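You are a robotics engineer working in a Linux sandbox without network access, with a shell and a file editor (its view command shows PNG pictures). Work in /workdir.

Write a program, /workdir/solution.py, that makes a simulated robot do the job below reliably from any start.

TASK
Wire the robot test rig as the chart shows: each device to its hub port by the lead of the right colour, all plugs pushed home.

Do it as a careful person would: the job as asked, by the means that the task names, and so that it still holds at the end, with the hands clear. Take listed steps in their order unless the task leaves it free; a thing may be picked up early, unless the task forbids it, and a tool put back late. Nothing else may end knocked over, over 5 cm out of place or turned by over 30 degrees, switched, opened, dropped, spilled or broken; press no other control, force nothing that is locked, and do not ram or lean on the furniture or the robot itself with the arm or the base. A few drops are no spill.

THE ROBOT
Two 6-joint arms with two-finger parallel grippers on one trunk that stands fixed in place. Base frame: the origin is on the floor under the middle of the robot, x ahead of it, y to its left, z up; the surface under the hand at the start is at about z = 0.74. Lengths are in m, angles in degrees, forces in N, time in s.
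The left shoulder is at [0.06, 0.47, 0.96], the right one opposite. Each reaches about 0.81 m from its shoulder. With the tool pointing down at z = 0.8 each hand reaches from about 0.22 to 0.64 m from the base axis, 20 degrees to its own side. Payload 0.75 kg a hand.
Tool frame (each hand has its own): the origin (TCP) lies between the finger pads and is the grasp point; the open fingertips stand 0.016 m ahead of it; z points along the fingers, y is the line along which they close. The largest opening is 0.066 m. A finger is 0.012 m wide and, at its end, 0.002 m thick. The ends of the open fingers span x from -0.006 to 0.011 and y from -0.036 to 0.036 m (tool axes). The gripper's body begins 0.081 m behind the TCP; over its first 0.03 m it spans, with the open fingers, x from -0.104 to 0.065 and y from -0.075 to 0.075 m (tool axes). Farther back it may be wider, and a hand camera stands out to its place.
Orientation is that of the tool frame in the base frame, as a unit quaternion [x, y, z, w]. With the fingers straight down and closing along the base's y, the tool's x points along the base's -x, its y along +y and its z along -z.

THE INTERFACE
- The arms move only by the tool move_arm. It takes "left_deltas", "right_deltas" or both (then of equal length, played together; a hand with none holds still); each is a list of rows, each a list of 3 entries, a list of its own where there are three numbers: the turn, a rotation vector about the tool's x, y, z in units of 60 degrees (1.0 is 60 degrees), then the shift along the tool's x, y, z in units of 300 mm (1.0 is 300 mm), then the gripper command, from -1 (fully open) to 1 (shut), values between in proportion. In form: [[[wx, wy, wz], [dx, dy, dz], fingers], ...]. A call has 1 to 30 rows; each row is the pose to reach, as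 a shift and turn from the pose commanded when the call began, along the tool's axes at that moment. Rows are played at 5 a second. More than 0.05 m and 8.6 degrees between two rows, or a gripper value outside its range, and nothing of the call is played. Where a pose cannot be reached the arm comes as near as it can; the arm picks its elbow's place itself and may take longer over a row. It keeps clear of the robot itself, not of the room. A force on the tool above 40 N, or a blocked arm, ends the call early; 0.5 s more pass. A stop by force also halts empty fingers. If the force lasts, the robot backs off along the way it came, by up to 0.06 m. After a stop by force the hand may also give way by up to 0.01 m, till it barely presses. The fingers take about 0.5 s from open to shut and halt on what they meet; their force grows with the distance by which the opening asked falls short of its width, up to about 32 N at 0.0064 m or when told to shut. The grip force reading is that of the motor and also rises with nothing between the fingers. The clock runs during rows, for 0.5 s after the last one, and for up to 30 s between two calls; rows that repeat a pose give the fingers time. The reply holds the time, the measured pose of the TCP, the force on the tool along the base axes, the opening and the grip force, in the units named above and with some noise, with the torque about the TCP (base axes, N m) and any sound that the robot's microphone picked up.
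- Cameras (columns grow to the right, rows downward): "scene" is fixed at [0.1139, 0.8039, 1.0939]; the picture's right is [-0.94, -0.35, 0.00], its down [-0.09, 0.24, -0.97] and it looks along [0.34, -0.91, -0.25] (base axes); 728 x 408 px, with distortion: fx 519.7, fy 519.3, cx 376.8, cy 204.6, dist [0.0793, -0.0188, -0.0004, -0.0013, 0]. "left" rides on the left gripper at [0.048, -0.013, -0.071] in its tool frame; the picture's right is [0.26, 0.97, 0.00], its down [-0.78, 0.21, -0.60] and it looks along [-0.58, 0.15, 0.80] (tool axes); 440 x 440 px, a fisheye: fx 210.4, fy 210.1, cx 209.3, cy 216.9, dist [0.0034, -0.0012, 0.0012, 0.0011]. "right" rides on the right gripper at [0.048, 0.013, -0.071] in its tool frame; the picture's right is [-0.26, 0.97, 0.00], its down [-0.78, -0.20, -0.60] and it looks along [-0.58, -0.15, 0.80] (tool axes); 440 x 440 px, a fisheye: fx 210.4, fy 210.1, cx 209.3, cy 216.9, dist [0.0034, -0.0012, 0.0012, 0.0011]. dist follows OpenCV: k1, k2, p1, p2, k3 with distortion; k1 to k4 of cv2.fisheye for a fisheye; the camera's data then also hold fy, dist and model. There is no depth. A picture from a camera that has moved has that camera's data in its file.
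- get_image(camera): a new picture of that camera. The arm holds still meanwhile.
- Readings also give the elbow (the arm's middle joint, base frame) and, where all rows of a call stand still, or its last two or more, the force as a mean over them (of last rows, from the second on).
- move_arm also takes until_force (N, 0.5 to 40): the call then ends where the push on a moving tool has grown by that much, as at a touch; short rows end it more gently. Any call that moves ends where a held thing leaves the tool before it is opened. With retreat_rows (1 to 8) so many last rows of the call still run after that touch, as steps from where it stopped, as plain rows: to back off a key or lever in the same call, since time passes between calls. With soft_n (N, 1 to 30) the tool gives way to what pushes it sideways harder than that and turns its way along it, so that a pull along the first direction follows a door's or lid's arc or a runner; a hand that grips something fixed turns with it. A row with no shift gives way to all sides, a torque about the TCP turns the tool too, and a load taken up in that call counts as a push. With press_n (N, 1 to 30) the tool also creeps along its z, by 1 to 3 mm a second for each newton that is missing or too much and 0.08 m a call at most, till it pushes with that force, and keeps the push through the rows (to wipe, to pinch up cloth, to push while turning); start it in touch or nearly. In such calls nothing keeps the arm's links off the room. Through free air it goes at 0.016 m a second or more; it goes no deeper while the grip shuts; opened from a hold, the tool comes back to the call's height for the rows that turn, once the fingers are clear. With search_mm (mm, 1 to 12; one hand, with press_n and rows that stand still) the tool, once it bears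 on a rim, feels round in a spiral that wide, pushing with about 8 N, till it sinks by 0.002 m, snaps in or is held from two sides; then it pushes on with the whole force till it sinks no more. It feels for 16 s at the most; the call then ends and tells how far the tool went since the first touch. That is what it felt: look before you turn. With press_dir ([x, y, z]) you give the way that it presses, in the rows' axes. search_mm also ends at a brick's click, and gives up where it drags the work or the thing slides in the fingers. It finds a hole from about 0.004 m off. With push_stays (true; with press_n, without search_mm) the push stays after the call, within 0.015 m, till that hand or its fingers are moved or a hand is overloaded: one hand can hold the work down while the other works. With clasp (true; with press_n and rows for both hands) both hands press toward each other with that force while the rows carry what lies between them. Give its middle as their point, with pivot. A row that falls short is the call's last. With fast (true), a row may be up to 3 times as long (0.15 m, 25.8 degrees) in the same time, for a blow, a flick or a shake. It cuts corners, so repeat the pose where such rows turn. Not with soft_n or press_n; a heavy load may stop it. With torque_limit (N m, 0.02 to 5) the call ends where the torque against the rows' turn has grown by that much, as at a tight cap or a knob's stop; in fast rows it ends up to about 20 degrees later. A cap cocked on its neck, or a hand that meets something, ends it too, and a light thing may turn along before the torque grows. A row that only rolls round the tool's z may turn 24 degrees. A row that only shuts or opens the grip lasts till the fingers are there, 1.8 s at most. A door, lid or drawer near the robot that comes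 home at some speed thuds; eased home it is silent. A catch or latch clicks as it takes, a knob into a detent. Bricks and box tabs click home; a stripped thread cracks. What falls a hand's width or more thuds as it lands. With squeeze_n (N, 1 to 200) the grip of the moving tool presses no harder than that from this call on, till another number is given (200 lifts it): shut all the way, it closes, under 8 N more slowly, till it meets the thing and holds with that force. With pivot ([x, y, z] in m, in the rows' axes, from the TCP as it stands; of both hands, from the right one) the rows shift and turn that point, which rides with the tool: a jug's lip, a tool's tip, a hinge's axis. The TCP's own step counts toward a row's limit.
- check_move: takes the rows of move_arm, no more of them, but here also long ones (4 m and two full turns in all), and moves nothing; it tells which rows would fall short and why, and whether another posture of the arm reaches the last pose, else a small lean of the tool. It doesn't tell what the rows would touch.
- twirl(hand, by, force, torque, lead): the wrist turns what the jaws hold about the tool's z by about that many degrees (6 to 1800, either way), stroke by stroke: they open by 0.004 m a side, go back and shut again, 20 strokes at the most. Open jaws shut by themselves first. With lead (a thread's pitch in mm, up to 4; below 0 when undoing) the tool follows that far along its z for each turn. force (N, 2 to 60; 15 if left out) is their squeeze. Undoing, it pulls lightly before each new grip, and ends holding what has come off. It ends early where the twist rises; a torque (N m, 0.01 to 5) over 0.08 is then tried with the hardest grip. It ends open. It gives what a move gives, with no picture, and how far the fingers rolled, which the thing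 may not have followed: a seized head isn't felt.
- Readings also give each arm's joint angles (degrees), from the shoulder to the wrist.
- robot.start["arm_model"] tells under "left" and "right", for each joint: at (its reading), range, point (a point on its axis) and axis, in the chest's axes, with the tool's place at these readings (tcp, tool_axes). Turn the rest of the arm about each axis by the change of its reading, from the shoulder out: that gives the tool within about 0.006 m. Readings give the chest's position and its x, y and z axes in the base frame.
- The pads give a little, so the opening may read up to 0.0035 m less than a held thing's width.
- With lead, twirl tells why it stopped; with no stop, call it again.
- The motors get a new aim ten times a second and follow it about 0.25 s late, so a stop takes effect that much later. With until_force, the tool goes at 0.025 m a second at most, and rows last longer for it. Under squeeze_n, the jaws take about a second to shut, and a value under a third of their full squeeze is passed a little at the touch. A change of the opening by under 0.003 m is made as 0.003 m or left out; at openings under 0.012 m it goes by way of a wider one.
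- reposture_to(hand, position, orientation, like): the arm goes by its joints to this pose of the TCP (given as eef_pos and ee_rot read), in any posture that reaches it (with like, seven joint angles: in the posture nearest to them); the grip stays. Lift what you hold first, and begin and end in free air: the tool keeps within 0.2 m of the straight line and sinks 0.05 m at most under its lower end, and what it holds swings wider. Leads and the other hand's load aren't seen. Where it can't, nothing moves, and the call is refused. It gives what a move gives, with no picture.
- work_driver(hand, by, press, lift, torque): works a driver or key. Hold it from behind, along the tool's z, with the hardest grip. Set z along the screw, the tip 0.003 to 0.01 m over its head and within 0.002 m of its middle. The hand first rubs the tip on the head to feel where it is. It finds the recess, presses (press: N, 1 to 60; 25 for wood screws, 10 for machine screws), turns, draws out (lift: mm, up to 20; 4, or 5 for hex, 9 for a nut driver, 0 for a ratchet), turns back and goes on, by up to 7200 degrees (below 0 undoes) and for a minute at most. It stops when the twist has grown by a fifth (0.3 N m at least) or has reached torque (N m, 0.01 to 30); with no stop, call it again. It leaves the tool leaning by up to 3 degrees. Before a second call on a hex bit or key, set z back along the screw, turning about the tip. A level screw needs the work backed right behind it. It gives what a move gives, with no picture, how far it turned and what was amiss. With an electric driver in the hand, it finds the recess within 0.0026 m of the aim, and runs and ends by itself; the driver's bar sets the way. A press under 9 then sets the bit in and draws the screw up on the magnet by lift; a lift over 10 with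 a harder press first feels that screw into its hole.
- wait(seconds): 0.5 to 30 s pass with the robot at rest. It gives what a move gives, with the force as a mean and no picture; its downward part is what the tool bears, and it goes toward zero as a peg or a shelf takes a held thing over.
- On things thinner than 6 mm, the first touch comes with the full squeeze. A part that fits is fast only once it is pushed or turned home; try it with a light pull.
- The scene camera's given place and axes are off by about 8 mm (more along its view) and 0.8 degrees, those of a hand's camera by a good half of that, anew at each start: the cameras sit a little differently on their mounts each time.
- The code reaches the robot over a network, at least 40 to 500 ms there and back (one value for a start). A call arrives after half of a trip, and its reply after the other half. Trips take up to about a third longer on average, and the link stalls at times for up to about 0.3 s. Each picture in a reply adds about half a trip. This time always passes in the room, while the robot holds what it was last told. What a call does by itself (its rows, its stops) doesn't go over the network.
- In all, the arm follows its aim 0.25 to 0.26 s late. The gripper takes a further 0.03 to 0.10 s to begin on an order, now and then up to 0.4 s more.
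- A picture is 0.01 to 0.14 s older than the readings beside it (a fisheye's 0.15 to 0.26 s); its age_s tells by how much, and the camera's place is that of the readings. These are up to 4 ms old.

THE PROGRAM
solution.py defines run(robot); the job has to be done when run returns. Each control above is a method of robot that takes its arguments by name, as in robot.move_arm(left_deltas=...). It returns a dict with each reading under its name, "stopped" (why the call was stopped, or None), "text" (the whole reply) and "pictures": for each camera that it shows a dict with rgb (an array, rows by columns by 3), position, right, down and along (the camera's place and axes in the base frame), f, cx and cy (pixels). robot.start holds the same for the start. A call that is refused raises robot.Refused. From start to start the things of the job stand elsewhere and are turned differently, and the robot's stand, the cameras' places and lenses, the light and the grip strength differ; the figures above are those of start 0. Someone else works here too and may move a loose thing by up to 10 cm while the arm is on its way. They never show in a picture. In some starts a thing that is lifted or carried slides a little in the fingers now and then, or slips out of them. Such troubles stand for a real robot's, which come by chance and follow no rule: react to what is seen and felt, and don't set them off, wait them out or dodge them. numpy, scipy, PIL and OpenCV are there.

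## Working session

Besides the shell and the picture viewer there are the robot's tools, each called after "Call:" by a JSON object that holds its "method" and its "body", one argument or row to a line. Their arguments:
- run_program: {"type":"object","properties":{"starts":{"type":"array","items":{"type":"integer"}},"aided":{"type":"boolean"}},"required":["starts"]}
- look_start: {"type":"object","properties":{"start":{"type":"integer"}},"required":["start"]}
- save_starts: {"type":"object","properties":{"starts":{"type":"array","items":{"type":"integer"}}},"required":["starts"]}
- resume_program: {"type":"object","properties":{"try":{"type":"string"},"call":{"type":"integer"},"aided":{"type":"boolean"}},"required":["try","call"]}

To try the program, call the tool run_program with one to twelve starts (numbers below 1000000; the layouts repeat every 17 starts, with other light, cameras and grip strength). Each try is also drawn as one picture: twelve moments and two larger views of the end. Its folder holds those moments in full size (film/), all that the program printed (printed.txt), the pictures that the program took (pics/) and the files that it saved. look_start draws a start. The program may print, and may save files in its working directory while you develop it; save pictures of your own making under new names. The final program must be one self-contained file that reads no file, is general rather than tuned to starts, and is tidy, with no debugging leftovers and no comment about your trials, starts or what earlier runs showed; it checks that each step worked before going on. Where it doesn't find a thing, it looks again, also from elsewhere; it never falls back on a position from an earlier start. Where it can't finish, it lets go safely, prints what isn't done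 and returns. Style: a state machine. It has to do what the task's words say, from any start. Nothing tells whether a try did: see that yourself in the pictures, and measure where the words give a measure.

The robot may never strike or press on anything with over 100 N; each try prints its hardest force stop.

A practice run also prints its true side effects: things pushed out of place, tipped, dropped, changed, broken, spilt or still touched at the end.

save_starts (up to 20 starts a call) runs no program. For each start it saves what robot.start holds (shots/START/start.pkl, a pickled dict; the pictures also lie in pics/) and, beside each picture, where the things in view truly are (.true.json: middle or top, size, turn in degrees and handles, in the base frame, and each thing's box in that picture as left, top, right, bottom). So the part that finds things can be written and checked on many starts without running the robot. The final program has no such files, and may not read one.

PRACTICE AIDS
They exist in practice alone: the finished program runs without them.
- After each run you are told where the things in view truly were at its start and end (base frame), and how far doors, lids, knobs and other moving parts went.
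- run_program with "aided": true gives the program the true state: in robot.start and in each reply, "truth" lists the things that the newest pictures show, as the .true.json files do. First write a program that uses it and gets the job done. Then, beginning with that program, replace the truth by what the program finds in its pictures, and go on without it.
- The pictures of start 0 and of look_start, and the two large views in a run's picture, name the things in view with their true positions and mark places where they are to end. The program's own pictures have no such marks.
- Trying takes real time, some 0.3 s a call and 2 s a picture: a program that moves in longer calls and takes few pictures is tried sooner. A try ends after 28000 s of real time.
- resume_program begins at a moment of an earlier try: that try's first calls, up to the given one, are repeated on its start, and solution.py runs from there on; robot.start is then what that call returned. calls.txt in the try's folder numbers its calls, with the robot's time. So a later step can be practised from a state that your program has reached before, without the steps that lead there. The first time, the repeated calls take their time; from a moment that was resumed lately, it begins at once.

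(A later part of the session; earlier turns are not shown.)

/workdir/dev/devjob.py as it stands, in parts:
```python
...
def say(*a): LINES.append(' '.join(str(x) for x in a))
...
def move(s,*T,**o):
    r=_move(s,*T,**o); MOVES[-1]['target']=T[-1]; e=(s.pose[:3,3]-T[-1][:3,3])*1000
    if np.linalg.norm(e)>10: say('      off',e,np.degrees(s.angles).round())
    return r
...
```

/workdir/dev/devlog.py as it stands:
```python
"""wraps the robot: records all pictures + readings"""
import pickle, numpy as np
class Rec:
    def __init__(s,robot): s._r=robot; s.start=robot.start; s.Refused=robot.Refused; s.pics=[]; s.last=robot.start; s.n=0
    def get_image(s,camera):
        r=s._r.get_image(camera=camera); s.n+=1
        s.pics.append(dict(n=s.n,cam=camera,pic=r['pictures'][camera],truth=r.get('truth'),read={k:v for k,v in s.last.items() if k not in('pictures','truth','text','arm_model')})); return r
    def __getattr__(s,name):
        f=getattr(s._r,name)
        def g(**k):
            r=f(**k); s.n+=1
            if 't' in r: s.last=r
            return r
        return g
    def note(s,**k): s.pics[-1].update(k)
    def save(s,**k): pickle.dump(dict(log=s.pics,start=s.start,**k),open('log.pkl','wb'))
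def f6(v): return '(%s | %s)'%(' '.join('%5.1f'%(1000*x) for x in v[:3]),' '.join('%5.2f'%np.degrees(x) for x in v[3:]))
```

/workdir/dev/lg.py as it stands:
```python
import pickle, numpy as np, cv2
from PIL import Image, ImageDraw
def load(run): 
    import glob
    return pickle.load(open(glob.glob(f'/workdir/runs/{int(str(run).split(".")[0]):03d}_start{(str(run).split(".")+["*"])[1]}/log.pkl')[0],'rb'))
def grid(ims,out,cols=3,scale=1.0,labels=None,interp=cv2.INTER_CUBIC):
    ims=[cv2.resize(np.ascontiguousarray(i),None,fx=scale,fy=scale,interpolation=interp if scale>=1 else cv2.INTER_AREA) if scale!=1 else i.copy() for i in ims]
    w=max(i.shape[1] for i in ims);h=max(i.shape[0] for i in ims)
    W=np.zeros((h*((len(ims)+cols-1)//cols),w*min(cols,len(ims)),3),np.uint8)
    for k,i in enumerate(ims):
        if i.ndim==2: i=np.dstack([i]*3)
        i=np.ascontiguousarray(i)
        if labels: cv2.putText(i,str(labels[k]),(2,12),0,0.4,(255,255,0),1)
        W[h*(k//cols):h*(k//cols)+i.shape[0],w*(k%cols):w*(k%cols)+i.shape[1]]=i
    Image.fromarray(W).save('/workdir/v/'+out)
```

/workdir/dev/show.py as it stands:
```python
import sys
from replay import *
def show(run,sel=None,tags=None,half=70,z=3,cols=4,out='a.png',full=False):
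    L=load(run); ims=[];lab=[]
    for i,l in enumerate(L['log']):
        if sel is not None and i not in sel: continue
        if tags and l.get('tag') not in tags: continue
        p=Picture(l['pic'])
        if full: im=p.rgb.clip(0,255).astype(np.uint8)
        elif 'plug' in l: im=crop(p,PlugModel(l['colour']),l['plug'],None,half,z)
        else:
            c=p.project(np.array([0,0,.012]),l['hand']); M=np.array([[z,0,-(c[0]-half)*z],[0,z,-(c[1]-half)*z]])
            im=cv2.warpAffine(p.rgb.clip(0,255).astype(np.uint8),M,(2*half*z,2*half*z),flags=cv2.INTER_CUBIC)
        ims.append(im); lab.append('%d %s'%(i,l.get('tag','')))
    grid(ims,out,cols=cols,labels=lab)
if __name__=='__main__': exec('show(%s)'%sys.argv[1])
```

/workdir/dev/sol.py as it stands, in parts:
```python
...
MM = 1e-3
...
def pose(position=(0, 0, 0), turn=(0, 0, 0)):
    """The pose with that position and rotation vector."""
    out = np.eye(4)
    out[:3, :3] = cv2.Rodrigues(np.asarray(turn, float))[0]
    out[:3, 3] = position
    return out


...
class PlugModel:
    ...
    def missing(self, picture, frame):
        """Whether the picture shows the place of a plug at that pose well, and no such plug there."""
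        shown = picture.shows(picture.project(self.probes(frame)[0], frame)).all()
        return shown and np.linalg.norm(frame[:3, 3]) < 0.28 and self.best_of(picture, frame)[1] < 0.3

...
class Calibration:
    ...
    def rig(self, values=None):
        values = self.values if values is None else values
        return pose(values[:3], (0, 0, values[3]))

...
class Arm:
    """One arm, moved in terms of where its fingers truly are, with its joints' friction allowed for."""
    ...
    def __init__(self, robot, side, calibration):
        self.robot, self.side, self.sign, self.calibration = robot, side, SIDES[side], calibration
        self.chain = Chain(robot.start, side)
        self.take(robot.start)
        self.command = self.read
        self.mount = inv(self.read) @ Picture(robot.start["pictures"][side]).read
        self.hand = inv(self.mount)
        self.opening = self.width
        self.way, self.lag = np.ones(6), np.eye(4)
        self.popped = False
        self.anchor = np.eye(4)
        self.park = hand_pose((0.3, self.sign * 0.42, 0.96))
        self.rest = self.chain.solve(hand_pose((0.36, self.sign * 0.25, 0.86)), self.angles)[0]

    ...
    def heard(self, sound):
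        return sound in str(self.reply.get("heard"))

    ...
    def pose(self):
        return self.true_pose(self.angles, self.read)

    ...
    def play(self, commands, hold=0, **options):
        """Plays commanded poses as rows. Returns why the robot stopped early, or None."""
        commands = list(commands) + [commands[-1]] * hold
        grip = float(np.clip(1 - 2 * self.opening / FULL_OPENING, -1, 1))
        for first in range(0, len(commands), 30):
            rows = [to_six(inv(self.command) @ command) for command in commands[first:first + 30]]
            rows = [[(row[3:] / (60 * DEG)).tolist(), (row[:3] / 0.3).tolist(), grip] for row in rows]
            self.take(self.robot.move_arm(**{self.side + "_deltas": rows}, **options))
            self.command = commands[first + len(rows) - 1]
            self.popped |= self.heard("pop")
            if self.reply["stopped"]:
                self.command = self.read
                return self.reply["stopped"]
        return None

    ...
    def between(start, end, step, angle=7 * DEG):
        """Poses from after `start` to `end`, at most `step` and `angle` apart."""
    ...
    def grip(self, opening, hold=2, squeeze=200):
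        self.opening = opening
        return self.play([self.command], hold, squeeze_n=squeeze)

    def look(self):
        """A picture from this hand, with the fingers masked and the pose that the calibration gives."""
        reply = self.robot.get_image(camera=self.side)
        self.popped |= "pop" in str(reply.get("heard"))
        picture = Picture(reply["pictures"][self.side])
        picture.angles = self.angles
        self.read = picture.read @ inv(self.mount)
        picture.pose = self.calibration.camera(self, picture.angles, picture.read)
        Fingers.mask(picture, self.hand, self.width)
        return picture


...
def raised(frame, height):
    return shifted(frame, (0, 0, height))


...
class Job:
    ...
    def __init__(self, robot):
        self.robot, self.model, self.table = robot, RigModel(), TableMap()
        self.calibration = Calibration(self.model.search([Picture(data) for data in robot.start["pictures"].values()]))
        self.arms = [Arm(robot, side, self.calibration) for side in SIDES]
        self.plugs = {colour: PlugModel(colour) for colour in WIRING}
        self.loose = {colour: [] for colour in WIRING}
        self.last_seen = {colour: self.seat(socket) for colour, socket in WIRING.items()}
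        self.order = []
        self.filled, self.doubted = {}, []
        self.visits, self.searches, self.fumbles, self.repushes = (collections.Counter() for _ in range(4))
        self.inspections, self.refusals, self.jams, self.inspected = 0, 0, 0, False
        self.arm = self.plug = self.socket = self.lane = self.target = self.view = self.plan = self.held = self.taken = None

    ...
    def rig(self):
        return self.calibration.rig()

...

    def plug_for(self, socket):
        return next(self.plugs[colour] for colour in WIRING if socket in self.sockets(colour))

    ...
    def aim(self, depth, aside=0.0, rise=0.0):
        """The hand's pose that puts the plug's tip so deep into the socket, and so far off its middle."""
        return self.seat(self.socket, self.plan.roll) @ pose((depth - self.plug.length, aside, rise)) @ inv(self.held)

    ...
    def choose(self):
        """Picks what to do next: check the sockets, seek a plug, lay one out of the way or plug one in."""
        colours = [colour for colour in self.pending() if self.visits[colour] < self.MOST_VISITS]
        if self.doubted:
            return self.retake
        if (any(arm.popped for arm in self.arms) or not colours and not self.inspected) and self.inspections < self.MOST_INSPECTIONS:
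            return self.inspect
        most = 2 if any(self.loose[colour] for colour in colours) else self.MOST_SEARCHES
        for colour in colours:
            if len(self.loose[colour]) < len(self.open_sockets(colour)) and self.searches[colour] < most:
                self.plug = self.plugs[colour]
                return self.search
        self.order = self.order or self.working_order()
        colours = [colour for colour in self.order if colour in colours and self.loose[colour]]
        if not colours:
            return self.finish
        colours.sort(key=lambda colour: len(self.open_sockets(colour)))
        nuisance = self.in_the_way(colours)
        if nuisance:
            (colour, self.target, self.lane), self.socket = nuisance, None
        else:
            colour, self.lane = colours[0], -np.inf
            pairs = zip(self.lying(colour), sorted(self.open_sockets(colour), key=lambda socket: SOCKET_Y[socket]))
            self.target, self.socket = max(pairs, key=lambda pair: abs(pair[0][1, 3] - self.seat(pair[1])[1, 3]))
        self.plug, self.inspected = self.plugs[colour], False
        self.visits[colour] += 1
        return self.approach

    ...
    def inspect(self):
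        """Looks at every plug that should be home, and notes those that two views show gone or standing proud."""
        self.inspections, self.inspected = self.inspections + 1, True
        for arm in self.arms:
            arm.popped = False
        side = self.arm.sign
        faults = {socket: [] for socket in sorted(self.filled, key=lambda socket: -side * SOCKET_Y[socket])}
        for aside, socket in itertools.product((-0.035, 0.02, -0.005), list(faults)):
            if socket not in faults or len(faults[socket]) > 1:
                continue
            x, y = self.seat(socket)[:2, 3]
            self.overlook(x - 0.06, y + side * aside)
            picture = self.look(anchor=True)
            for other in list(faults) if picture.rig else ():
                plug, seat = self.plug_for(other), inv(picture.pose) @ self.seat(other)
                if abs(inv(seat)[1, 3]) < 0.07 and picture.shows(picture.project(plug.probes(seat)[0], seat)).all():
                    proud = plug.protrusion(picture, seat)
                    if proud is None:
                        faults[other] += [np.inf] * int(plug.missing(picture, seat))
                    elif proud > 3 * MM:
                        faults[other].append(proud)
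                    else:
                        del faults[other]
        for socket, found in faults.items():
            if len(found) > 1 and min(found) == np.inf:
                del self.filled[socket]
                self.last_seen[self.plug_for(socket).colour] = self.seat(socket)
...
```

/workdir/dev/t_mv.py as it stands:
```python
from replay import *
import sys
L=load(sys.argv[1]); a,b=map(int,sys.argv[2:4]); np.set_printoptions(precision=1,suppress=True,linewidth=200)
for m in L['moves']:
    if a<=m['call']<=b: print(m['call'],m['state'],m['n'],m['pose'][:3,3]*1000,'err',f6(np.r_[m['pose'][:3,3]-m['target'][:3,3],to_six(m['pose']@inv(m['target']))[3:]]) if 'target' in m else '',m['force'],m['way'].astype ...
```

View /workdir/v/a.png

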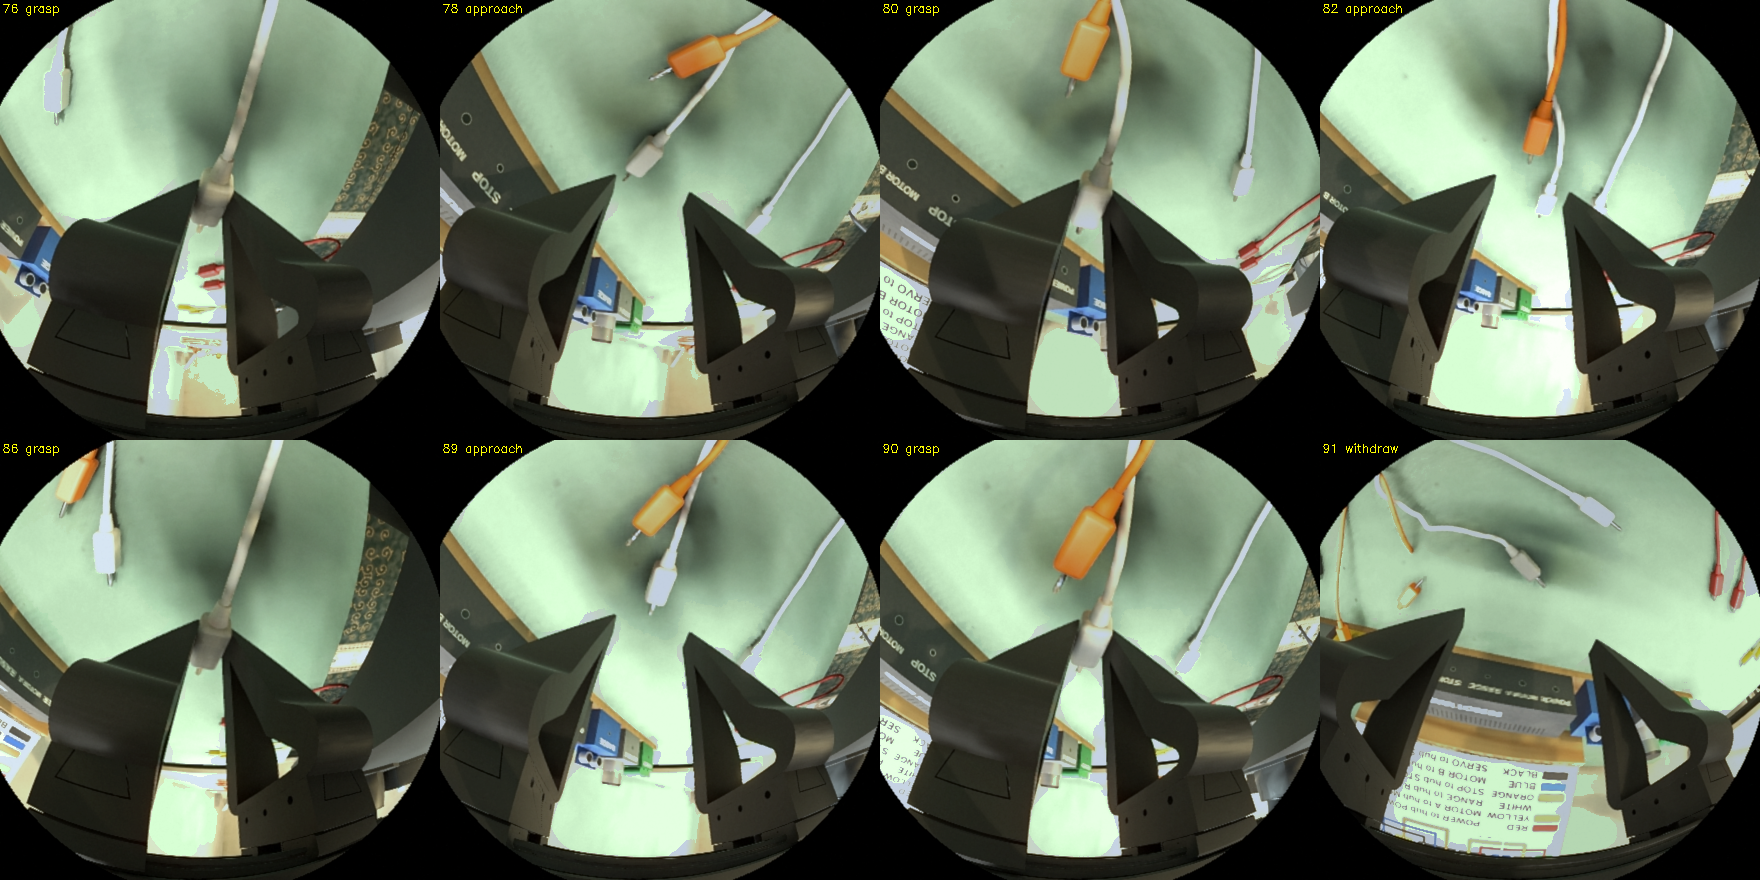

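```bash
cd /workdir/dev; python - <<'E'
p='parts/c_arm.py'; s=open(p).read()
s=s.replace("        self.popped = False\n","        self.pops = 0\n")
s=s.replace('''self.popped |= self.heard("pop")''','''self.pops += self.heard("pop")''')
s=s.replace('''self.popped |= "pop" in str(reply.get("heard"))''','''self.pops += "pop" in str(reply.get("heard"))''')
open(p,'w').write(s)
p='parts/d_job.py'; s=open(p).read()
s=s.replace("""        self.inspections, self.refusals, self.jams, self.inspected = 0, 0, 0, False
""","""        self.inspections = self.refusals = self.jams = self.known_pops = 0
        self.inspected = False
""")
s=s.replace("""    def plug_for(self, socket):""","""    def pops(self):
        \"\"\"How often a plug was heard to come out of a socket.\"\"\"
        return sum(arm.pops for arm in self.arms)

    def plug_for(self, socket):""")
s=s.replace("if (any(arm.popped for arm in self.arms) or not colours","if (self.pops() > self.known_pops or not colours")
s=s.replace("""        self.inspections, self.inspected = self.inspections + 1, True
        for arm in self.arms:
            arm.popped = False
""","""        self.inspections, self.inspected, self.known_pops = self.inspections + 1, True, self.pops()
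""")
s=s.replace("faults[other] += [np.inf] * int(plug.missing(picture, seat))","faults[other] += [np.inf] if self.pops() and plug.missing(picture, seat) else []")
open(p,'w').write(s)
E
sh build.sh; grep -n 'popped' sol.py devjob.py resume.py; python - <<'E'
import pickle,glob
from lg import *
L=load('26.40')['log']
print(L[0]['read'].keys()); print(L[30]['read'].get('heard'))
E
```

```text
dict_keys(['stopped', 't', 'left_eef_pos', 'left_ee_rot', 'left_contact_force', 'left_mean force', 'left_torque', 'left_gripper_width', 'left_gripper_force', 'left_joint angles', 'left_elbow', 'right_eef_pos', 'right_ee_rot', 'right_contact_force', 'right_mean force', 'right_torque', 'right_gripper_width', 'right_gripper_force', 'right_joint angles', 'right_elbow', "left joints allow a turn about the tool's z of", 'chest position', 'chest axes'])
None
```

```bash
cd /workdir/runs; grep -h '^    !' 0*/states.txt | sed 's/^    ! [0-9]* //; s/\[.*//; s/row [0-9]*/row/; s/(left hand)//; s/(right hand)//' | sort | uniq -c | sort -nr; grep -c 'hold False' 02[6-9]*/states.txt 03*/states.txt | grep -v ':0'
```

```text
    416 None snap 
     16 stopped in row : the force on the tool passed its limit a None 
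      3 stopped in row : the force on the tool passed its limit  None 
      1 stopped in row : the held thing left the tool; the comma None 
      1 stopped in row : the force on the tool passed its limit None 
      1 None rip 
026_start40/states.txt:1
026_start47/states.txt:1
026_start49/states.txt:1
```

```bash
cd /workdir/runs; grep -B6 -A8 'held thing' 0*/states.txt | cut -c1-150; grep -A2 'force on the tool' 0*/states.txt | grep -v '^--\|tip \[\|off \[' | grep -v '! ' | sed 's/states.txt-//' | awk '{print $1,$2,$3}' | grep -v 'hold\|withdraw\|set_down' | head -30
```

```text
018_start19/states.txt-release [c325-330 p63-63] 
018_start19/states.txt-choose [c330-330 p64-63] blue -> 4 lane -inf at [ 362.8 -271.1] -88
018_start19/states.txt-approach [c330-332 p64-64] right pitch 15 roll 0 cost 1 at [ 363.  -270.9] -88 sock 4
018_start19/states.txt-      room [11. 20.] covered False
018_start19/states.txt-grasp [c332-332 p65-64] width 36.0
018_start19/states.txt-tug [c332-339 p65-64] width 2.4
018_start19/states.txt:    ! 340 stopped in row 4 (right hand): the held thing left the tool; the comma None [-0.2  0.8 -2.2]
018_start19/states.txt-      off [25.8 35.4 28.4] [ 47.  35.  90.  -0.  59. 149.]
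018_start19/states.txt-set_down [c339-340 p65-64] at [ 358.3 -223.6] -100
018_start19/states.txt-withdraw [c340-344 p65-65] 
018_start19/states.txt-choose [c344-344 p66-65] blue -> 4 lane -inf at [ 340.6 -233.5] -112
018_start19/states.txt-approach [c344-346 p66-66] right pitch 15 roll 0 cost 5 at [ 340.  -234.1] -109 sock 4
018_start19/states.txt-      room [11. 20.] covered False
018_start19/states.txt-grasp [c346-346 p67-66] width 36.0
018_start19/states.txt-      off [  7.9 -10.5  -2.7] [ 45.  37.  95.  -0.  52. 155.]
017_start2/tug [c260-267 p58-57]
017_start3/tug [c406-412 p83-82]
021_start28/tug [c98-105 p30-29]
021_start29/tug [c1105-1112 p199-198]
021_start31/tug [c97-104 p30-29]
021_start32/tug [c475-482 p91-90]
021_start33/tug [c457-464 p87-86]
022_start29/grasp [c509-512 p52-51]
026_start40/grasp [c315-324 p66-66]
026_start50/tug [c134-141 p37-36]
```

```bash
cd /workdir; cat > solution.py <<'E'
import sys; sys.path.insert(0,'/workdir/dev')
from devjob import *
import devjob
class Inj(Dev):
    rng=None
    def drop(s):
        say('   inject drop at',s.arm.pose[:3,3]*1000); s.arm.grip(20*MM,2); s.arm.grip(0,3)
    def carry(s):
        s.rng=s.rng or np.random.default_rng(int(s.rig[0,3]*1e6))
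        if s.rng.random()<.4:
            way=[raised(s.arm.pose,0.02),raised(s.aim(-35*MM),0.04),s.aim(-30*MM),s.aim(-17*MM)]
            k=s.rng.integers(1,4); mid=Arm.between(way[k-1],way[k],2*MM); mid=mid[s.rng.integers(len(mid))]
            s.arm.move(*way[:k],mid,step=20*MM); s.drop(); return s.set_down
        return super().carry()
def run(robot): devjob.run(robot,Inj)
E
```

```text
(no output)
```

Call:
{"method": "run_program", "body": {
  "starts": [51,52,53,54,55],
  "aided": true
}}

```text
start 51: the program ran to its end; ended at 1073 s after 646 calls; force stops 0; side effects: none; picture: runs/032_start51/film.png
truly, at the start (base frame, m): red lead middle [0.261, 0.168, 0.744]; red plug middle [0.342, 0.242, 0.747], turned -62.0 degrees; red plug middle [0.367, 0.186, 0.747], turned -65.0 degrees; yellow lead middle [0.331, 0.235, 0.743]; yellow plug middle [0.414, 0.305, 0.747], turned -66.0 degrees; yellow plug middle [0.439, 0.249, 0.747], turned -67.0 degrees; white lead middle [0.261, 0.042, 0.744]; white plug middle [0.345, 0.111, 0.747], turned -66.0 degrees; white plug middle [0.372, 0.056, 0.747], turned -70.0 degrees; orange lead middle [0.261, -0.036, 0.743]; orange plug middle [0.371, -0.054, 0.747], turned -116.0 degrees; orange plug middle [0.344, -0.11, 0.747], turned -116.0 degrees; blue lead middle [0.284, -0.368, 0.743]; blue plug middle [0.374, -0.307, 0.747], turned -73.0 degrees; blue plug middle [0.393, -0.367, 0.747], turned -73.0 degrees; black lead middle [0.28, -0.184, 0.743]
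truly, at the end (base frame, m): red lead middle [0.392, 0.217, 0.761]; red plug middle [0.475, 0.335, 0.778], turned -90.0 degrees; red plug middle [0.475, 0.1, 0.778], turned -90.0 degrees; yellow lead middle [0.383, 0.158, 0.76]; yellow plug middle [0.474, 0.255, 0.777], turned -90.0 degrees; yellow plug middle [0.475, 0.06, 0.778], turned -90.0 degrees; white lead middle [0.378, 0.098, 0.759]; white plug middle [0.477, 0.175, 0.778], turned -90.0 degrees; white plug middle [0.477, 0.02, 0.778], turned -90.0 degrees; orange lead middle [0.378, -0.097, 0.759]; orange plug middle [0.477, -0.02, 0.778], turned -90.0 degrees; orange plug middle [0.477, -0.175, 0.778], turned -90.0 degrees; blue lead middle [0.383, -0.157, 0.762]; blue plug middle [0.475, -0.06, 0.778], turned -90.0 degrees; blue plug middle [0.475, -0.255, 0.778], turned -90.0 degrees; black lead middle [0.391, -0.216, 0.762]
filled 12 real 674 s t 1073.2 {'grasp': 26, 'set_down': 15, 'enter': 12, 'push': 12, 'tug': 3, 'search': 1, 'inspect': 1} pops 0

start 52: the program ran to its end; ended at 1257 s after 757 calls; force stops 0; side effects: none; picture: runs/032_start52/film.png
truly, at the start (base frame, m): red lead middle [0.342, 0.104, 0.743]; red plug middle [0.418, 0.183, 0.747], turned -59.0 degrees; red plug middle [0.447, 0.128, 0.747], turned -62.0 degrees; yellow lead middle [0.338, 0.206, 0.743]; yellow plug middle [0.41, 0.288, 0.747], turned -58.0 degrees; yellow plug middle [0.443, 0.236, 0.747], turned -58.0 degrees; white lead middle [0.336, 0.009, 0.744]; white plug middle [0.448, 0.021, 0.747], turned -96.0 degrees; white plug middle [0.434, -0.039, 0.747], turned -100.0 degrees; orange lead middle [0.404, -0.047, 0.743]; orange plug middle [0.514, -0.056, 0.747], turned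 -111.0 degrees; orange plug middle [0.492, -0.114, 0.747], turned -111.0 degrees; blue lead middle [0.303, -0.411, 0.743]; blue plug middle [0.4, -0.361, 0.747], turned -79.0 degrees; blue plug middle [0.411, -0.422, 0.747], turned -79.0 degrees; black lead middle [0.35, -0.278, 0.743]
truly, at the end (base frame, m): red lead middle [0.441, 0.168, 0.761]; red plug middle [0.525, 0.285, 0.778], turned -90.0 degrees; red plug middle [0.525, 0.051, 0.778], turned -92.0 degrees; yellow lead middle [0.432, 0.109, 0.761]; yellow plug middle [0.525, 0.205, 0.778], turned -90.0 degrees; yellow plug middle [0.524, 0.011, 0.778], turned -93.0 degrees; white lead middle [0.428, 0.048, 0.76]; white plug middle [0.527, 0.125, 0.778], turned -90.0 degrees; white plug middle [0.527, -0.03, 0.778], turned -91.0 degrees; orange lead middle [0.428, -0.147, 0.759]; orange plug middle [0.527, -0.07, 0.778], turned -89.0 degrees; orange plug middle [0.527, -0.225, 0.778], turned -90.0 degrees; blue lead middle [0.432, -0.208, 0.762]; blue plug middle [0.524, -0.111, 0.778], turned -88.0 degrees; blue plug middle [0.525, -0.305, 0.778], turned -90.0 degrees; black lead middle [0.441, -0.267, 0.762]
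filled 12 real 799 s t 1257.2 {'grasp': 34, 'set_down': 22, 'tug': 3, 'enter': 12, 'push': 12, 'inspect': 1} pops 0

start 53: the program ran to its end; ended at 2142 s after 1277 calls; force stops 0; side effects: none; picture: runs/032_start53/film.png
truly, at the start (base frame, m): red lead middle [0.307, 0.207, 0.743]; red plug middle [0.41, 0.241, 0.747], turned -88.0 degrees; red plug middle [0.413, 0.179, 0.747], turned -88.0 degrees; yellow lead middle [0.286, 0.354, 0.743]; yellow plug middle [0.393, 0.34, 0.747], turned -114.0 degrees; yellow plug middle [0.368, 0.283, 0.747], turned -114.0 degrees; white lead middle [0.352, 0.056, 0.743]; white plug middle [0.436, 0.128, 0.747], turned -66.0 degrees; white plug middle [0.461, 0.071, 0.747], turned -66.0 degrees; orange lead middle [0.258, -0.032, 0.743]; orange plug middle [0.369, -0.034, 0.747], turned -108.0 degrees; orange plug middle [0.35, -0.094, 0.747], turned -108.0 degrees; blue lead middle [0.288, -0.308, 0.743]; blue plug middle [0.396, -0.31, 0.748], turned -109.0 degrees; blue plug middle [0.378, -0.37, 0.747], turned -107.0 degrees; black lead middle [0.315, -0.269, 0.744]
truly, at the end (base frame, m): red lead middle [0.391, 0.22, 0.76]; red plug middle [0.475, 0.335, 0.778], turned -89.0 degrees; red plug middle [0.474, 0.1, 0.777], turned -91.0 degrees; yellow lead middle [0.383, 0.157, 0.761]; yellow plug middle [0.475, 0.255, 0.777], turned -90.0 degrees; yellow plug middle [0.475, 0.06, 0.778], turned -90.0 degrees; white lead middle [0.378, 0.099, 0.758]; white plug middle [0.477, 0.175, 0.778], turned -90.0 degrees; white plug middle [0.477, 0.02, 0.778], turned -90.0 degrees; orange lead middle [0.378, -0.097, 0.759]; orange plug middle [0.477, -0.02, 0.778], turned -90.0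 degrees; orange plug middle [0.477, -0.175, 0.778], turned -90.0 degrees; blue lead middle [0.386, -0.149, 0.762]; blue plug middle [0.475, -0.06, 0.778], turned -90.0 degrees; blue plug middle [0.475, -0.255, 0.778], turned -90.0 degrees; black lead middle [0.405, -0.21, 0.766]
filled 12 real 1342 s t 2142.1 {'grasp': 52, 'set_down': 36, 'enter': 18, 'push': 18, 'tug': 7, 'inspect': 6, 'search': 2, 'retake': 2, 'straighten': 1} pops 5

start 54: the program ran to its end; ended at 1473 s after 893 calls; force stops 1, the hardest at 46 N; side effects: none; picture: runs/032_start54/film.png
truly, at the start (base frame, m): red lead middle [0.284, 0.254, 0.743]; red plug middle [0.393, 0.266, 0.747], turned -100.0 degrees; red plug middle [0.381, 0.205, 0.747], turned -100.0 degrees; yellow lead middle [0.339, 0.416, 0.743]; yellow plug middle [0.447, 0.408, 0.747], turned -111.0 degrees; yellow plug middle [0.425, 0.35, 0.747], turned -111.0 degrees; white lead middle [0.399, 0.026, 0.743]; white plug middle [0.47, 0.108, 0.747], turned -54.0 degrees; white plug middle [0.506, 0.058, 0.747], turned -54.0 degrees; orange lead middle [0.35, -0.073, 0.744]; orange plug middle [0.433, 0.0, 0.747], turned -62.0 degrees; orange plug middle [0.458, -0.052, 0.747], turned -64.0 degrees; blue lead middle [0.408, -0.332, 0.743]; blue plug middle [0.495, -0.267, 0.747], turned -69.0 degrees; blue plug middle [0.517, -0.325, 0.747], turned -69.0 degrees; black lead middle [0.356, -0.113, 0.744]
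truly, at the end (base frame, m): red lead middle [0.44, 0.268, 0.764]; red plug middle [0.525, 0.385, 0.778], turned -90.0 degrees; red plug middle [0.525, 0.151, 0.778], turned -92.0 degrees; yellow lead middle [0.433, 0.208, 0.764]; yellow plug middle [0.525, 0.305, 0.778], turned -90.0 degrees; yellow plug middle [0.525, 0.11, 0.778], turned -90.0 degrees; white lead middle [0.428, 0.152, 0.761]; white plug middle [0.527, 0.225, 0.778], turned -90.0 degrees; white plug middle [0.527, 0.07, 0.778], turned -91.0 degrees; orange lead middle [0.433, -0.069, 0.758]; orange plug middle [0.526, 0.03, 0.778], turned -90.0 degrees; orange plug middle [0.527, -0.125, 0.778], turned -90.0 degrees; blue lead middle [0.433, -0.108, 0.76]; blue plug middle [0.524, -0.011, 0.778], turned -87.0 degrees; blue plug middle [0.525, -0.205, 0.778], turned -90.0 degrees; black lead middle [0.441, -0.167, 0.761]
filled 12 real 922 s t 1472.9 {'search': 2, 'grasp': 34, 'set_down': 23, 'tug': 7, 'enter': 17, 'push': 17, 'straighten': 3, 'inspect': 2} pops 1

start 55: the program ran to its end; ended at 1268 s after 701 calls; force stops 0; side effects: none; picture: runs/032_start55/film.png
truly, at the start (base frame, m): red lead middle [0.38, 0.124, 0.743]; red plug middle [0.469, 0.187, 0.747], turned -71.0 degrees; red plug middle [0.489, 0.129, 0.747], turned -71.0 degrees; yellow lead middle [0.273, 0.25, 0.743]; yellow plug middle [0.363, 0.31, 0.747], turned -73.0 degrees; yellow plug middle [0.382, 0.25, 0.747], turned -73.0 degrees; white lead middle [0.357, 0.045, 0.743]; white plug middle [0.463, 0.076, 0.747], turned -90.0 degrees; white plug middle [0.463, 0.014, 0.747], turned -90.0 degrees; orange lead middle [0.291, -0.122, 0.743]; orange plug middle [0.389, -0.07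, 0.747], turned -78.0 degrees; orange plug middle [0.401, -0.13, 0.747], turned -77.0 degrees; blue lead middle [0.386, -0.338, 0.743]; blue plug middle [0.493, -0.361, 0.747], turned -119.0 degrees; blue plug middle [0.463, -0.415, 0.747], turned -119.0 degrees; black lead middle [0.389, -0.183, 0.743]
truly, at the end (base frame, m): red lead middle [0.44, 0.169, 0.762]; red plug middle [0.525, 0.285, 0.778], turned -90.0 degrees; red plug middle [0.524, 0.051, 0.778], turned -93.0 degrees; yellow lead middle [0.432, 0.109, 0.762]; yellow plug middle [0.525, 0.205, 0.778], turned -90.0 degrees; yellow plug middle [0.524, 0.011, 0.778], turned -93.0 degrees; white lead middle [0.428, 0.048, 0.759]; white plug middle [0.527, 0.125, 0.778], turned -90.0 degrees; white plug middle [0.527, -0.03, 0.778], turned -90.0 degrees; orange lead middle [0.428, -0.15, 0.758]; orange plug middle [0.527, -0.07, 0.778], turned -90.0 degrees; orange plug middle [0.527, -0.225, 0.778], turned -90.0 degrees; blue lead middle [0.433, -0.206, 0.762]; blue plug middle [0.525, -0.11, 0.778], turned -90.0 degrees; blue plug middle [0.525, -0.305, 0.778], turned -90.0 degrees; black lead middle [0.442, -0.267, 0.762]
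filled 12 real 755 s t 1267.9 {'grasp': 29, 'set_down': 18, 'enter': 12, 'push': 12, 'tug': 2, 'inspect': 1} pops 0
```

```bash
cd /workdir/dev; for r in 032_start53 032_start54; do grep -v '^      tip\|^withdraw\|^choose.*] $\|hold True' ../runs/$r/states.txt | grep -B4 -A2 ' pop\|force on' | cut -c1-125; echo ======; done; grep -A7 -B1 '^inspect.*doubted \[(' ../runs/032_start53/states.txt | cut -c1-150
```

```text
choose [c427-427 p85-84] blue -> 4 lane -inf at [ 424.9 -318. ] -41
approach [c427-429 p85-85] right pitch 15 roll 0 cost 1 at [ 424.4 -318.3] -43 sock 4
      room [20. 11.] covered False
grasp [c429-429 p86-85] width 36.0
    ! 437 None pop [ 2.2  2.  -1. ]
tug [c429-437 p86-85] width 3.0
set_down [c437-439 p86-85] at [ 361.2 -304.1] -35
--
set_down [c499-501 p100-99] at [ 389.6 -394.8] -35
choose [c505-505 p101-100] blue -> None lane 390 at [ 407.1 -377. ] -47
approach [c505-507 p101-101] right pitch 15 roll 0 cost 1 at [ 406.6 -377.7] -44 sock None
      room [20. 20.] covered False
    ! 515 None pop [-0.5 -0.6 -3.5]
grasp [c507-516 p102-102] width 12.7
set_down [c516-518 p103-102] at [ 415.2 -356.7] -35
--
approach [c977-979 p182-182] right pitch 15 roll 0 cost 1 at [424.5 -86.6] -1 sock 11
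      room [20. 20.] covered True
grasp [c979-979 p183-182] width 36.0
tug [c979-987 p183-182] width 2.7
    ! 988 None pop [10.  -8.9  2.6]
      off [ 12.  -13.4   0.8] [55. 34. 98. -5. 47. 78.]
      off [13.7 -5.4  3.7] [55. 36. 97. -4. 45. 78.]
set_down [c987-989 p183-182] at [ 427. -140.] -19
    ! 992 None pop [ 2.2  3.3 -1.6]
      off [-10.9   7.2   2.7] [56. 23. 96. -3. 57. 58.]
inspect [c994-1016 p184-193] [0, 1, 2, 3, 4, 6, 7, 8, 9] doubted [(4, np.float64(0.005475856693903186))]
    ! 1022 None pop [-3.4 -1.5  1.9]
retake [c1016-1023 p194-194] 
release [c1023-1028 p195-195] 
======
tug [c618-626 p109-108] width 2.9
      off [10.8  6.6 11.9] [ 44.  29. 107. -14.  27.  42.]
      off [9.  4.  8.6] [ 44.  31. 107. -15.  26.  44.]
set_down [c626-628 p109-108] at [ 442.6 -157.4] 15
    ! 631 stopped in row 4 (right hand): the force on the tool passed its limit  pop [1.9 2.1 0.8]
      off [  1.1  11.2 -22.2] [ 45.  24. 101.  -9.  40.  39.]
inspect [c633-645 p110-114] [0, 1, 2, 6, 7, 8, 9] doubted []
======
choose [c522-522 p104-103] 
inspect [c522-530 p104-107] [3, 9, 10, 11] doubted [(11, np.float64(0.0034902146774928033))]
choose [c530-530 p108-107] 
      tip [-7.2 -2.5 48.5] [-4.2 -4.5  1.1] 21.8
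      tip [ 1.3  2.  25.5] [-3.8 -3.6  1.7] 21.8
      tip [ 4.2  0.1 11.1] [0.2 1.9 1. ] 21.8
      tip [ 4.8 -0.9  4.3] [-0.2  1.6  2.2] 21.8
      tip [ 6.4 -0.3 -0.6] [-3.5 -4.7  1.7] 21.8
      tip [ 7.8 -0.  -0.4] [-1.7 -1.7  0.8] 0.0
--
choose [c994-994 p184-183] 
inspect [c994-1016 p184-193] [0, 1, 2, 3, 4, 6, 7, 8, 9] doubted [(4, np.float64(0.005475856693903186))]
choose [c1016-1016 p194-193] 
      tip [-11.3   1.8  45.1] [ 4.7  4.  -0.7] 21.8
      tip [-1.1  0.8 26.5] [-3.2 -0.5  0.4] 21.8
      tip [ 1.2 -0.4 12.8] [-2.7 -1.5  0.7] 21.8
      tip [ 2.4 -0.   4.2] [-3.8 -2.7  1.9] 21.7
    ! 1022 None pop [-3.4 -1.5  1.9]
      tip [ 4.7 -0.4 -0.3] [-3.4 -1.5  1.9] 21.8
```

```bash
cd /workdir/dev; grep -v '^      tip\|^withdraw\|^choose.*] $\|hold True\|room .20. 20.. covered F' ../runs/032_start53/states.txt | sed -n '/c507-516/,/c994-1016/p' | grep '^choose\|^inspect\|^retake\|pop\|^tug\|inject' | cut -c1-110; python show.py "'32.53',[104,105,106,107,108,109,193,194],full=True,cols=4"
```

```text
inspect [c522-530 p104-107] [3, 9, 10, 11] doubted [(11, np.float64(0.0034902146774928033))]
retake [c530-537 p108-108] 
choose [c542-542 p110-109] black -> 5 lane -inf at [ 464.5 -362.1] -26
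   inject drop at [ 431.4 -338.7  820.9]
choose [c560-560 p113-112] black -> 5 lane -inf at [ 443.3 -339.9] -1
   inject drop at [ 431.7 -339.   787.7]
choose [c578-578 p116-115] black -> 5 lane -inf at [ 439. -338.] -2
tug [c580-588 p117-116] width 2.9
choose [c594-594 p118-117] black -> 5 lane -inf at [ 360.3 -341.2] -17
choose [c613-613 p121-120] black -> 5 lane -inf at [ 360.1 -343.2] -14
choose [c650-650 p126-125] blue -> 4 lane -inf at [ 332.1 -339.3] -33
choose [c675-675 p130-129] white -> 8 lane -inf at [459.8  69.7] 24
   inject drop at [443.8  48.9 826.9]
choose [c694-694 p133-132] white -> 2 lane -inf at [433.5 127.4] 23
choose [c720-720 p137-136] white -> 8 lane -inf at [460.3  49.7] -17
choose [c745-745 p141-140] red -> 6 lane -inf at [399.5 238.3] 21
choose [c771-771 p145-144] red -> 0 lane -inf at [399.9 288.1] 51
   inject drop at [426.4 332.6 810.9]
choose [c789-789 p148-147] red -> 0 lane -inf at [446.3 334.3] 52
choose [c814-814 p152-151] yellow -> 7 lane -inf at [372.1 399. ] 13
   inject drop at [407.2 166.2 826.4]
choose [c832-832 p155-154] yellow -> 1 lane -inf at [371.  399.8] 55
choose [c867-867 p160-159] yellow -> 7 lane -inf at [420.1 143.7] -24
   inject drop at [429.5  61.1 811.5]
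choose [c885-885 p163-162] yellow -> 7 lane -inf at [445.9  71.2] -37
tug [c887-895 p164-163] width 2.9
choose [c901-901 p165-164] yellow -> 7 lane -inf at [383.5  83.4] -46
   inject drop at [446.1  60.3 790.4]
choose [c919-919 p168-167] yellow -> 7 lane -inf at [448.1  67. ] -40
tug [c921-929 p169-168] width 3.1
choose [c935-935 p170-169] yellow -> 7 lane -inf at [384.6  82.7] -45
inspect [c960-975 p174-180] [0, 1, 2, 3, 4, 5, 6, 7, 8, 9, 10] doubted []
choose [c975-975 p181-180] black -> 11 lane -inf at [ 432.6 -126.6] -7
choose [c977-977 p182-181] black -> 11 lane -inf at [424.6 -86.3] 1
tug [c979-987 p183-182] width 2.7
    ! 988 None pop [10.  -8.9  2.6]
    ! 992 None pop [ 2.2  3.3 -1.6]
inspect [c994-1016 p184-193] [0, 1, 2, 3, 4, 6, 7, 8, 9] doubted [(4, np.float64(0.005475856693903186))]
```

View /workdir/v/a.png

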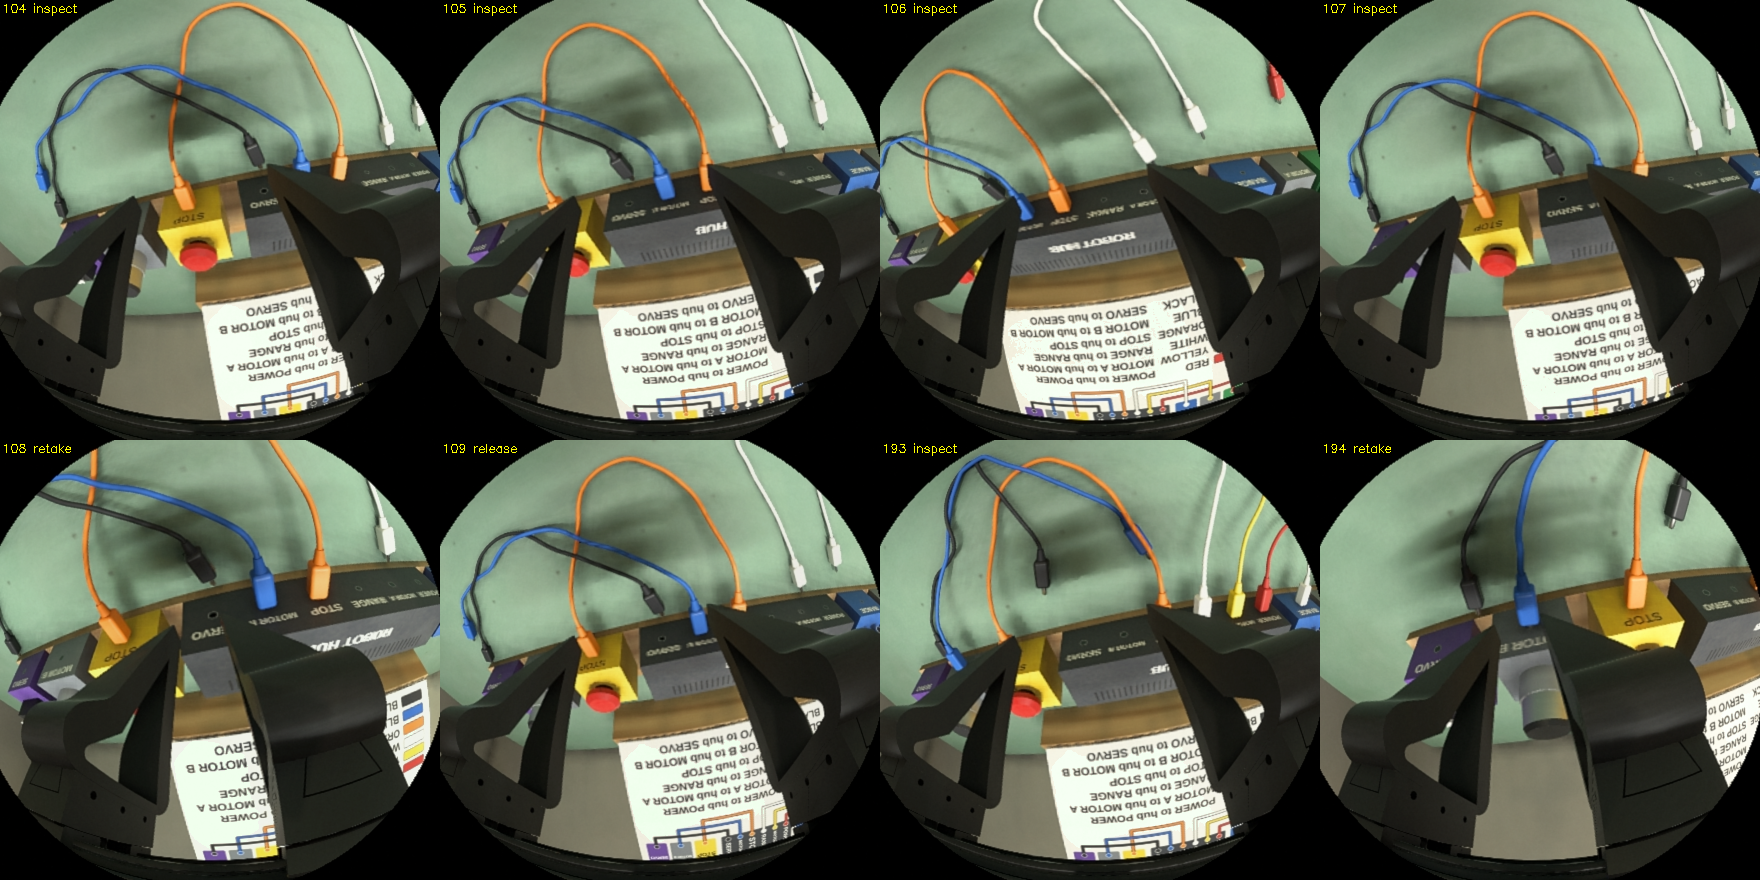

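```bash
cd /workdir/dev; python t_mv.py 32.53 1016 1029; python - <<'E'
from lg import *
L=load('32.53')['log']
for i in (181,182,183,187,193,194,195):
    print(i,L[i]['tag'],[(t['name'][:3],t['centre'],t['turn'],t['tilt']) for t in L[i]['truth'] if t['name'] in('blue plug','black plug')])
E
grep -A12 'c1016-1023' ../runs/032_start53/states.txt | grep -v tip | cut -c1-120; cat t_insp.py
```

```text
1017 retake 8 [ 450.9 -253.5  833.5] err ( -2.7   1.9  -2.9 |  0.22  0.74 -0.39) [ 4.7  4.  -0.7] [-1 -1  1 -1 -1 -1] lag (  1.6  -0.5   0.6 | 21.8
1019 retake 3 [ 460.9 -254.9  814.5] err (  0.8   0.5   2.2 |  0.15 -0.22  0.40) [-3.2 -0.5  0.4] [-1  1 -1 -1 -1  1] lag ( -1.7  -2.3  -1.6 | 21.8
1020 retake 2 [ 463.2 -255.9  800.8] err ( -0.3  -0.4   1.2 | -0.10 -0.08  0.08) [-2.7 -1.5  0.7] [-1  1 -1 -1 -1  1] lag ( -0.4  -3.0   0.4 | 21.8
1021 retake 2 [ 464.4 -255.4  792.3] err ( -1.1  -0.0   0.3 | -0.06  0.06  0.01) [-3.8 -2.7  1.9] [-1  1 -1 -1 -1  1] lag ( -0.4  -2.6   1.6 | 21.7
1022 retake 1 [ 466.7 -255.8  787.9] err (  0.2  -0.3  -0.2 |  0.10  0.08 -0.18) [-3.4 -1.5  1.9] [-1  1 -1 -1 -1  1] lag ( -1.3  -2.5   2.2 | 21.8
1023 retake 1 [ 467.7 -256.1  787.8] err  [-3.4 -1.   1. ] [-1  1 -1 -1 -1  1] lag ( -1.2  -2.2   1.9 | 0.0
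1024 release 1 [ 473.2 -256.4  789.6] err (  5.5  -0.4   1.9 |  0.32 -0.47 -0.16) [-3.7 -1.7  1.2] [-1  1 -1 -1 -1  1] lag ( -1.2  -2.2   1.9 | 0.0
1025 release 1 [ 473.8 -256.6  789.8] err  [-1.6 -2.8  1.7] [-1  1 -1 -1 -1  1] lag ( -1.2  -2.2   1.9 | 22.0
1026 release 5 [ 464.5 -256.9  825.9] err (  1.4  -0.1  -2.5 |  0.31  0.02 -0.01) [ 4.4  1.8 -3.1] [ 1 -1  1  1  1 -1] lag ( -1.2  -2.2   1.9 | 22.0
1027 release 5 [ 404.8 -258.   871.5] err ( -0.2  -2.5   1.5 | -0.31 -0.08  0.02) [ 4.6  2.9 -2.2] [ 1 -1  1  1  1 -1] lag ( -0.3  -2.0  -0.8 | 66.0
1029 inspect 4 [ 413.9 -219.7  871.1] err ( -1.1   0.8   1.1 |  0.00 -0.18  0.13) [-4.1 -2.9  0.5] [ 1  1 -1  1  1  1] lag ( -0.3   0.4   0.7 | 66.0
retake [c1016-1023 p194-194] 
release [c1023-1028 p195-195] 
choose [c1028-1028 p196-195] 
inspect [c1028-1044 p196-202] [0, 1, 2, 3, 6, 7, 8, 9] doubted []
choose [c1044-1044 p203-202] 
search [c1044-1048 p203-204] blue
choose [c1048-1048 p205-204] black -> 5 lane -inf at [ 464.7 -295.6] -13
approach [c1048-1050 p205-205] right pitch 15 roll 0 cost 1 at [ 464.9 -295.1] -12 sock 5
      room [18. 20.] covered False
    hold True ( -2.7   0.0  -0.4 |  0.00  0.81  0.00) -> ( -3.3   0.1  -0.8 | -0.03  1.13  0.04) 12.7 []
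grasp [c1050-1059 p206-206] width 12.7
    hold True ( -3.3   0.1  -0.8 | -0.03  1.13  0.04) -> ( -3.0   0.0  -0.7 | -0.10  0.71 -0.04) 12.7 []
carry [c1059-1061 p207-207] 
from replay import *
import glob,os,sys
np.set_printoptions(precision=1,suppress=True,linewidth=200)
WIR=list(WIRING); R=collections.defaultdict(list); ims=[];lab=[]
for d in sorted(glob.glob('/workdir/runs/0[1-9][0-9]_start*')):
    n,st=os.path.basename(d).split('_start'); n=int(n)
    if n<int(sys.argv[1]) or n==19 or not os.path.exists(d+'/log.pkl'): continue
    L=load('%d.%s'%(n,st))
    for i,l in enumerate(L['log']):
        if l.get('tag')!='inspect' or not l['rigfit']: continue
        p=logged(l)
        for k in l['filled']:
            m=PlugModel(WIR[k%6]); seat=inv(p.pose)@l['rig']@pose((-.013,SOCKET_Y[k],SOCKET_Z))
            if abs(inv(seat)[1,3])<.07 and p.shows(p.project(m.probes(seat)[0],seat)).all():
                f=max(filter(None,[m.fit(p,seat@pose(turn=(r*DEG,0,0)),m.SEATED,(6,4,3,2)) for r in (0,22,45,68)]),key=lambda f:f.likeness+f.outlined,default=None)
                x=to_six(inv(seat)@f.frame)[0]*1000 if f else np.nan
                R[m.colour].append(x)
                if not abs(x)<1.5:
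                    print(n,st,i,k,m.colour,round(x,1),f and f.agreeing.sum(),f and round(f.likeness,2),inv(seat)[:3,3]*1000)
                    ims.append(crop(p,m,f.frame if f else seat,f,30,5)); lab.append('%d.%s %d %.1f'%(n,st,i,x))
for c,v in R.items(): print(c,len(v),np.nanpercentile(v,[0,10,50,90,100]))
if ims: grid(ims[:15],'a.png',cols=5,labels=lab[:15])Traceback (most recent call last):
  File "<stdin>", line 4, in <module>
KeyError: 'turn'
```

```bash
cd /workdir/dev; python - <<'E'
from lg import *
L=load('32.53')['log']
for i in (181,182,183,187,193,194,195):
    print(i,L[i]['tag'],[(t['name'][:3],t['centre'],t['yaw'],t['tilt']) for t in L[i]['truth'] if t['name'] in('blue plug','black plug')])
E
python - <<'E'
import sys; sys.path.insert(0,'/workdir/dev')
from lg import *
L=load('32.53')['log']
grid([L[i]['pic']['rgb'][60:240,90:310] for i in (181,182,194,195)],'a.png',cols=4,scale=2,labels=[181,182,194,195])
E
```

```text
181 approach [('blu', [0.474, -0.061, 0.778], -87.0, 90), ('blu', [0.475, -0.255, 0.778], -90.0, 90)]
182 approach [('blu', [0.474, -0.061, 0.778], -87.0, 90), ('blu', [0.475, -0.255, 0.778], -90.0, 90)]
183 withdraw [('blu', [0.409, -0.029, 0.747], -66.0, 90), ('blu', [0.469, -0.252, 0.778], -97.0, 90)]
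187 inspect [('blu', [0.409, -0.029, 0.747], -66.0, 90), ('blu', [0.469, -0.252, 0.778], -97.0, 90)]
193 inspect [('blu', [0.409, -0.029, 0.747], -66.0, 90), ('blu', [0.469, -0.252, 0.778], -97.0, 90)]
194 retake [('blu', [0.409, -0.029, 0.747], -66.0, 90), ('blu', [0.469, -0.252, 0.778], -97.0, 90)]
195 release [('blu', [0.409, -0.029, 0.747], -67.0, 90), ('blu', [0.461, -0.267, 0.747], -103.0, 90)]
```

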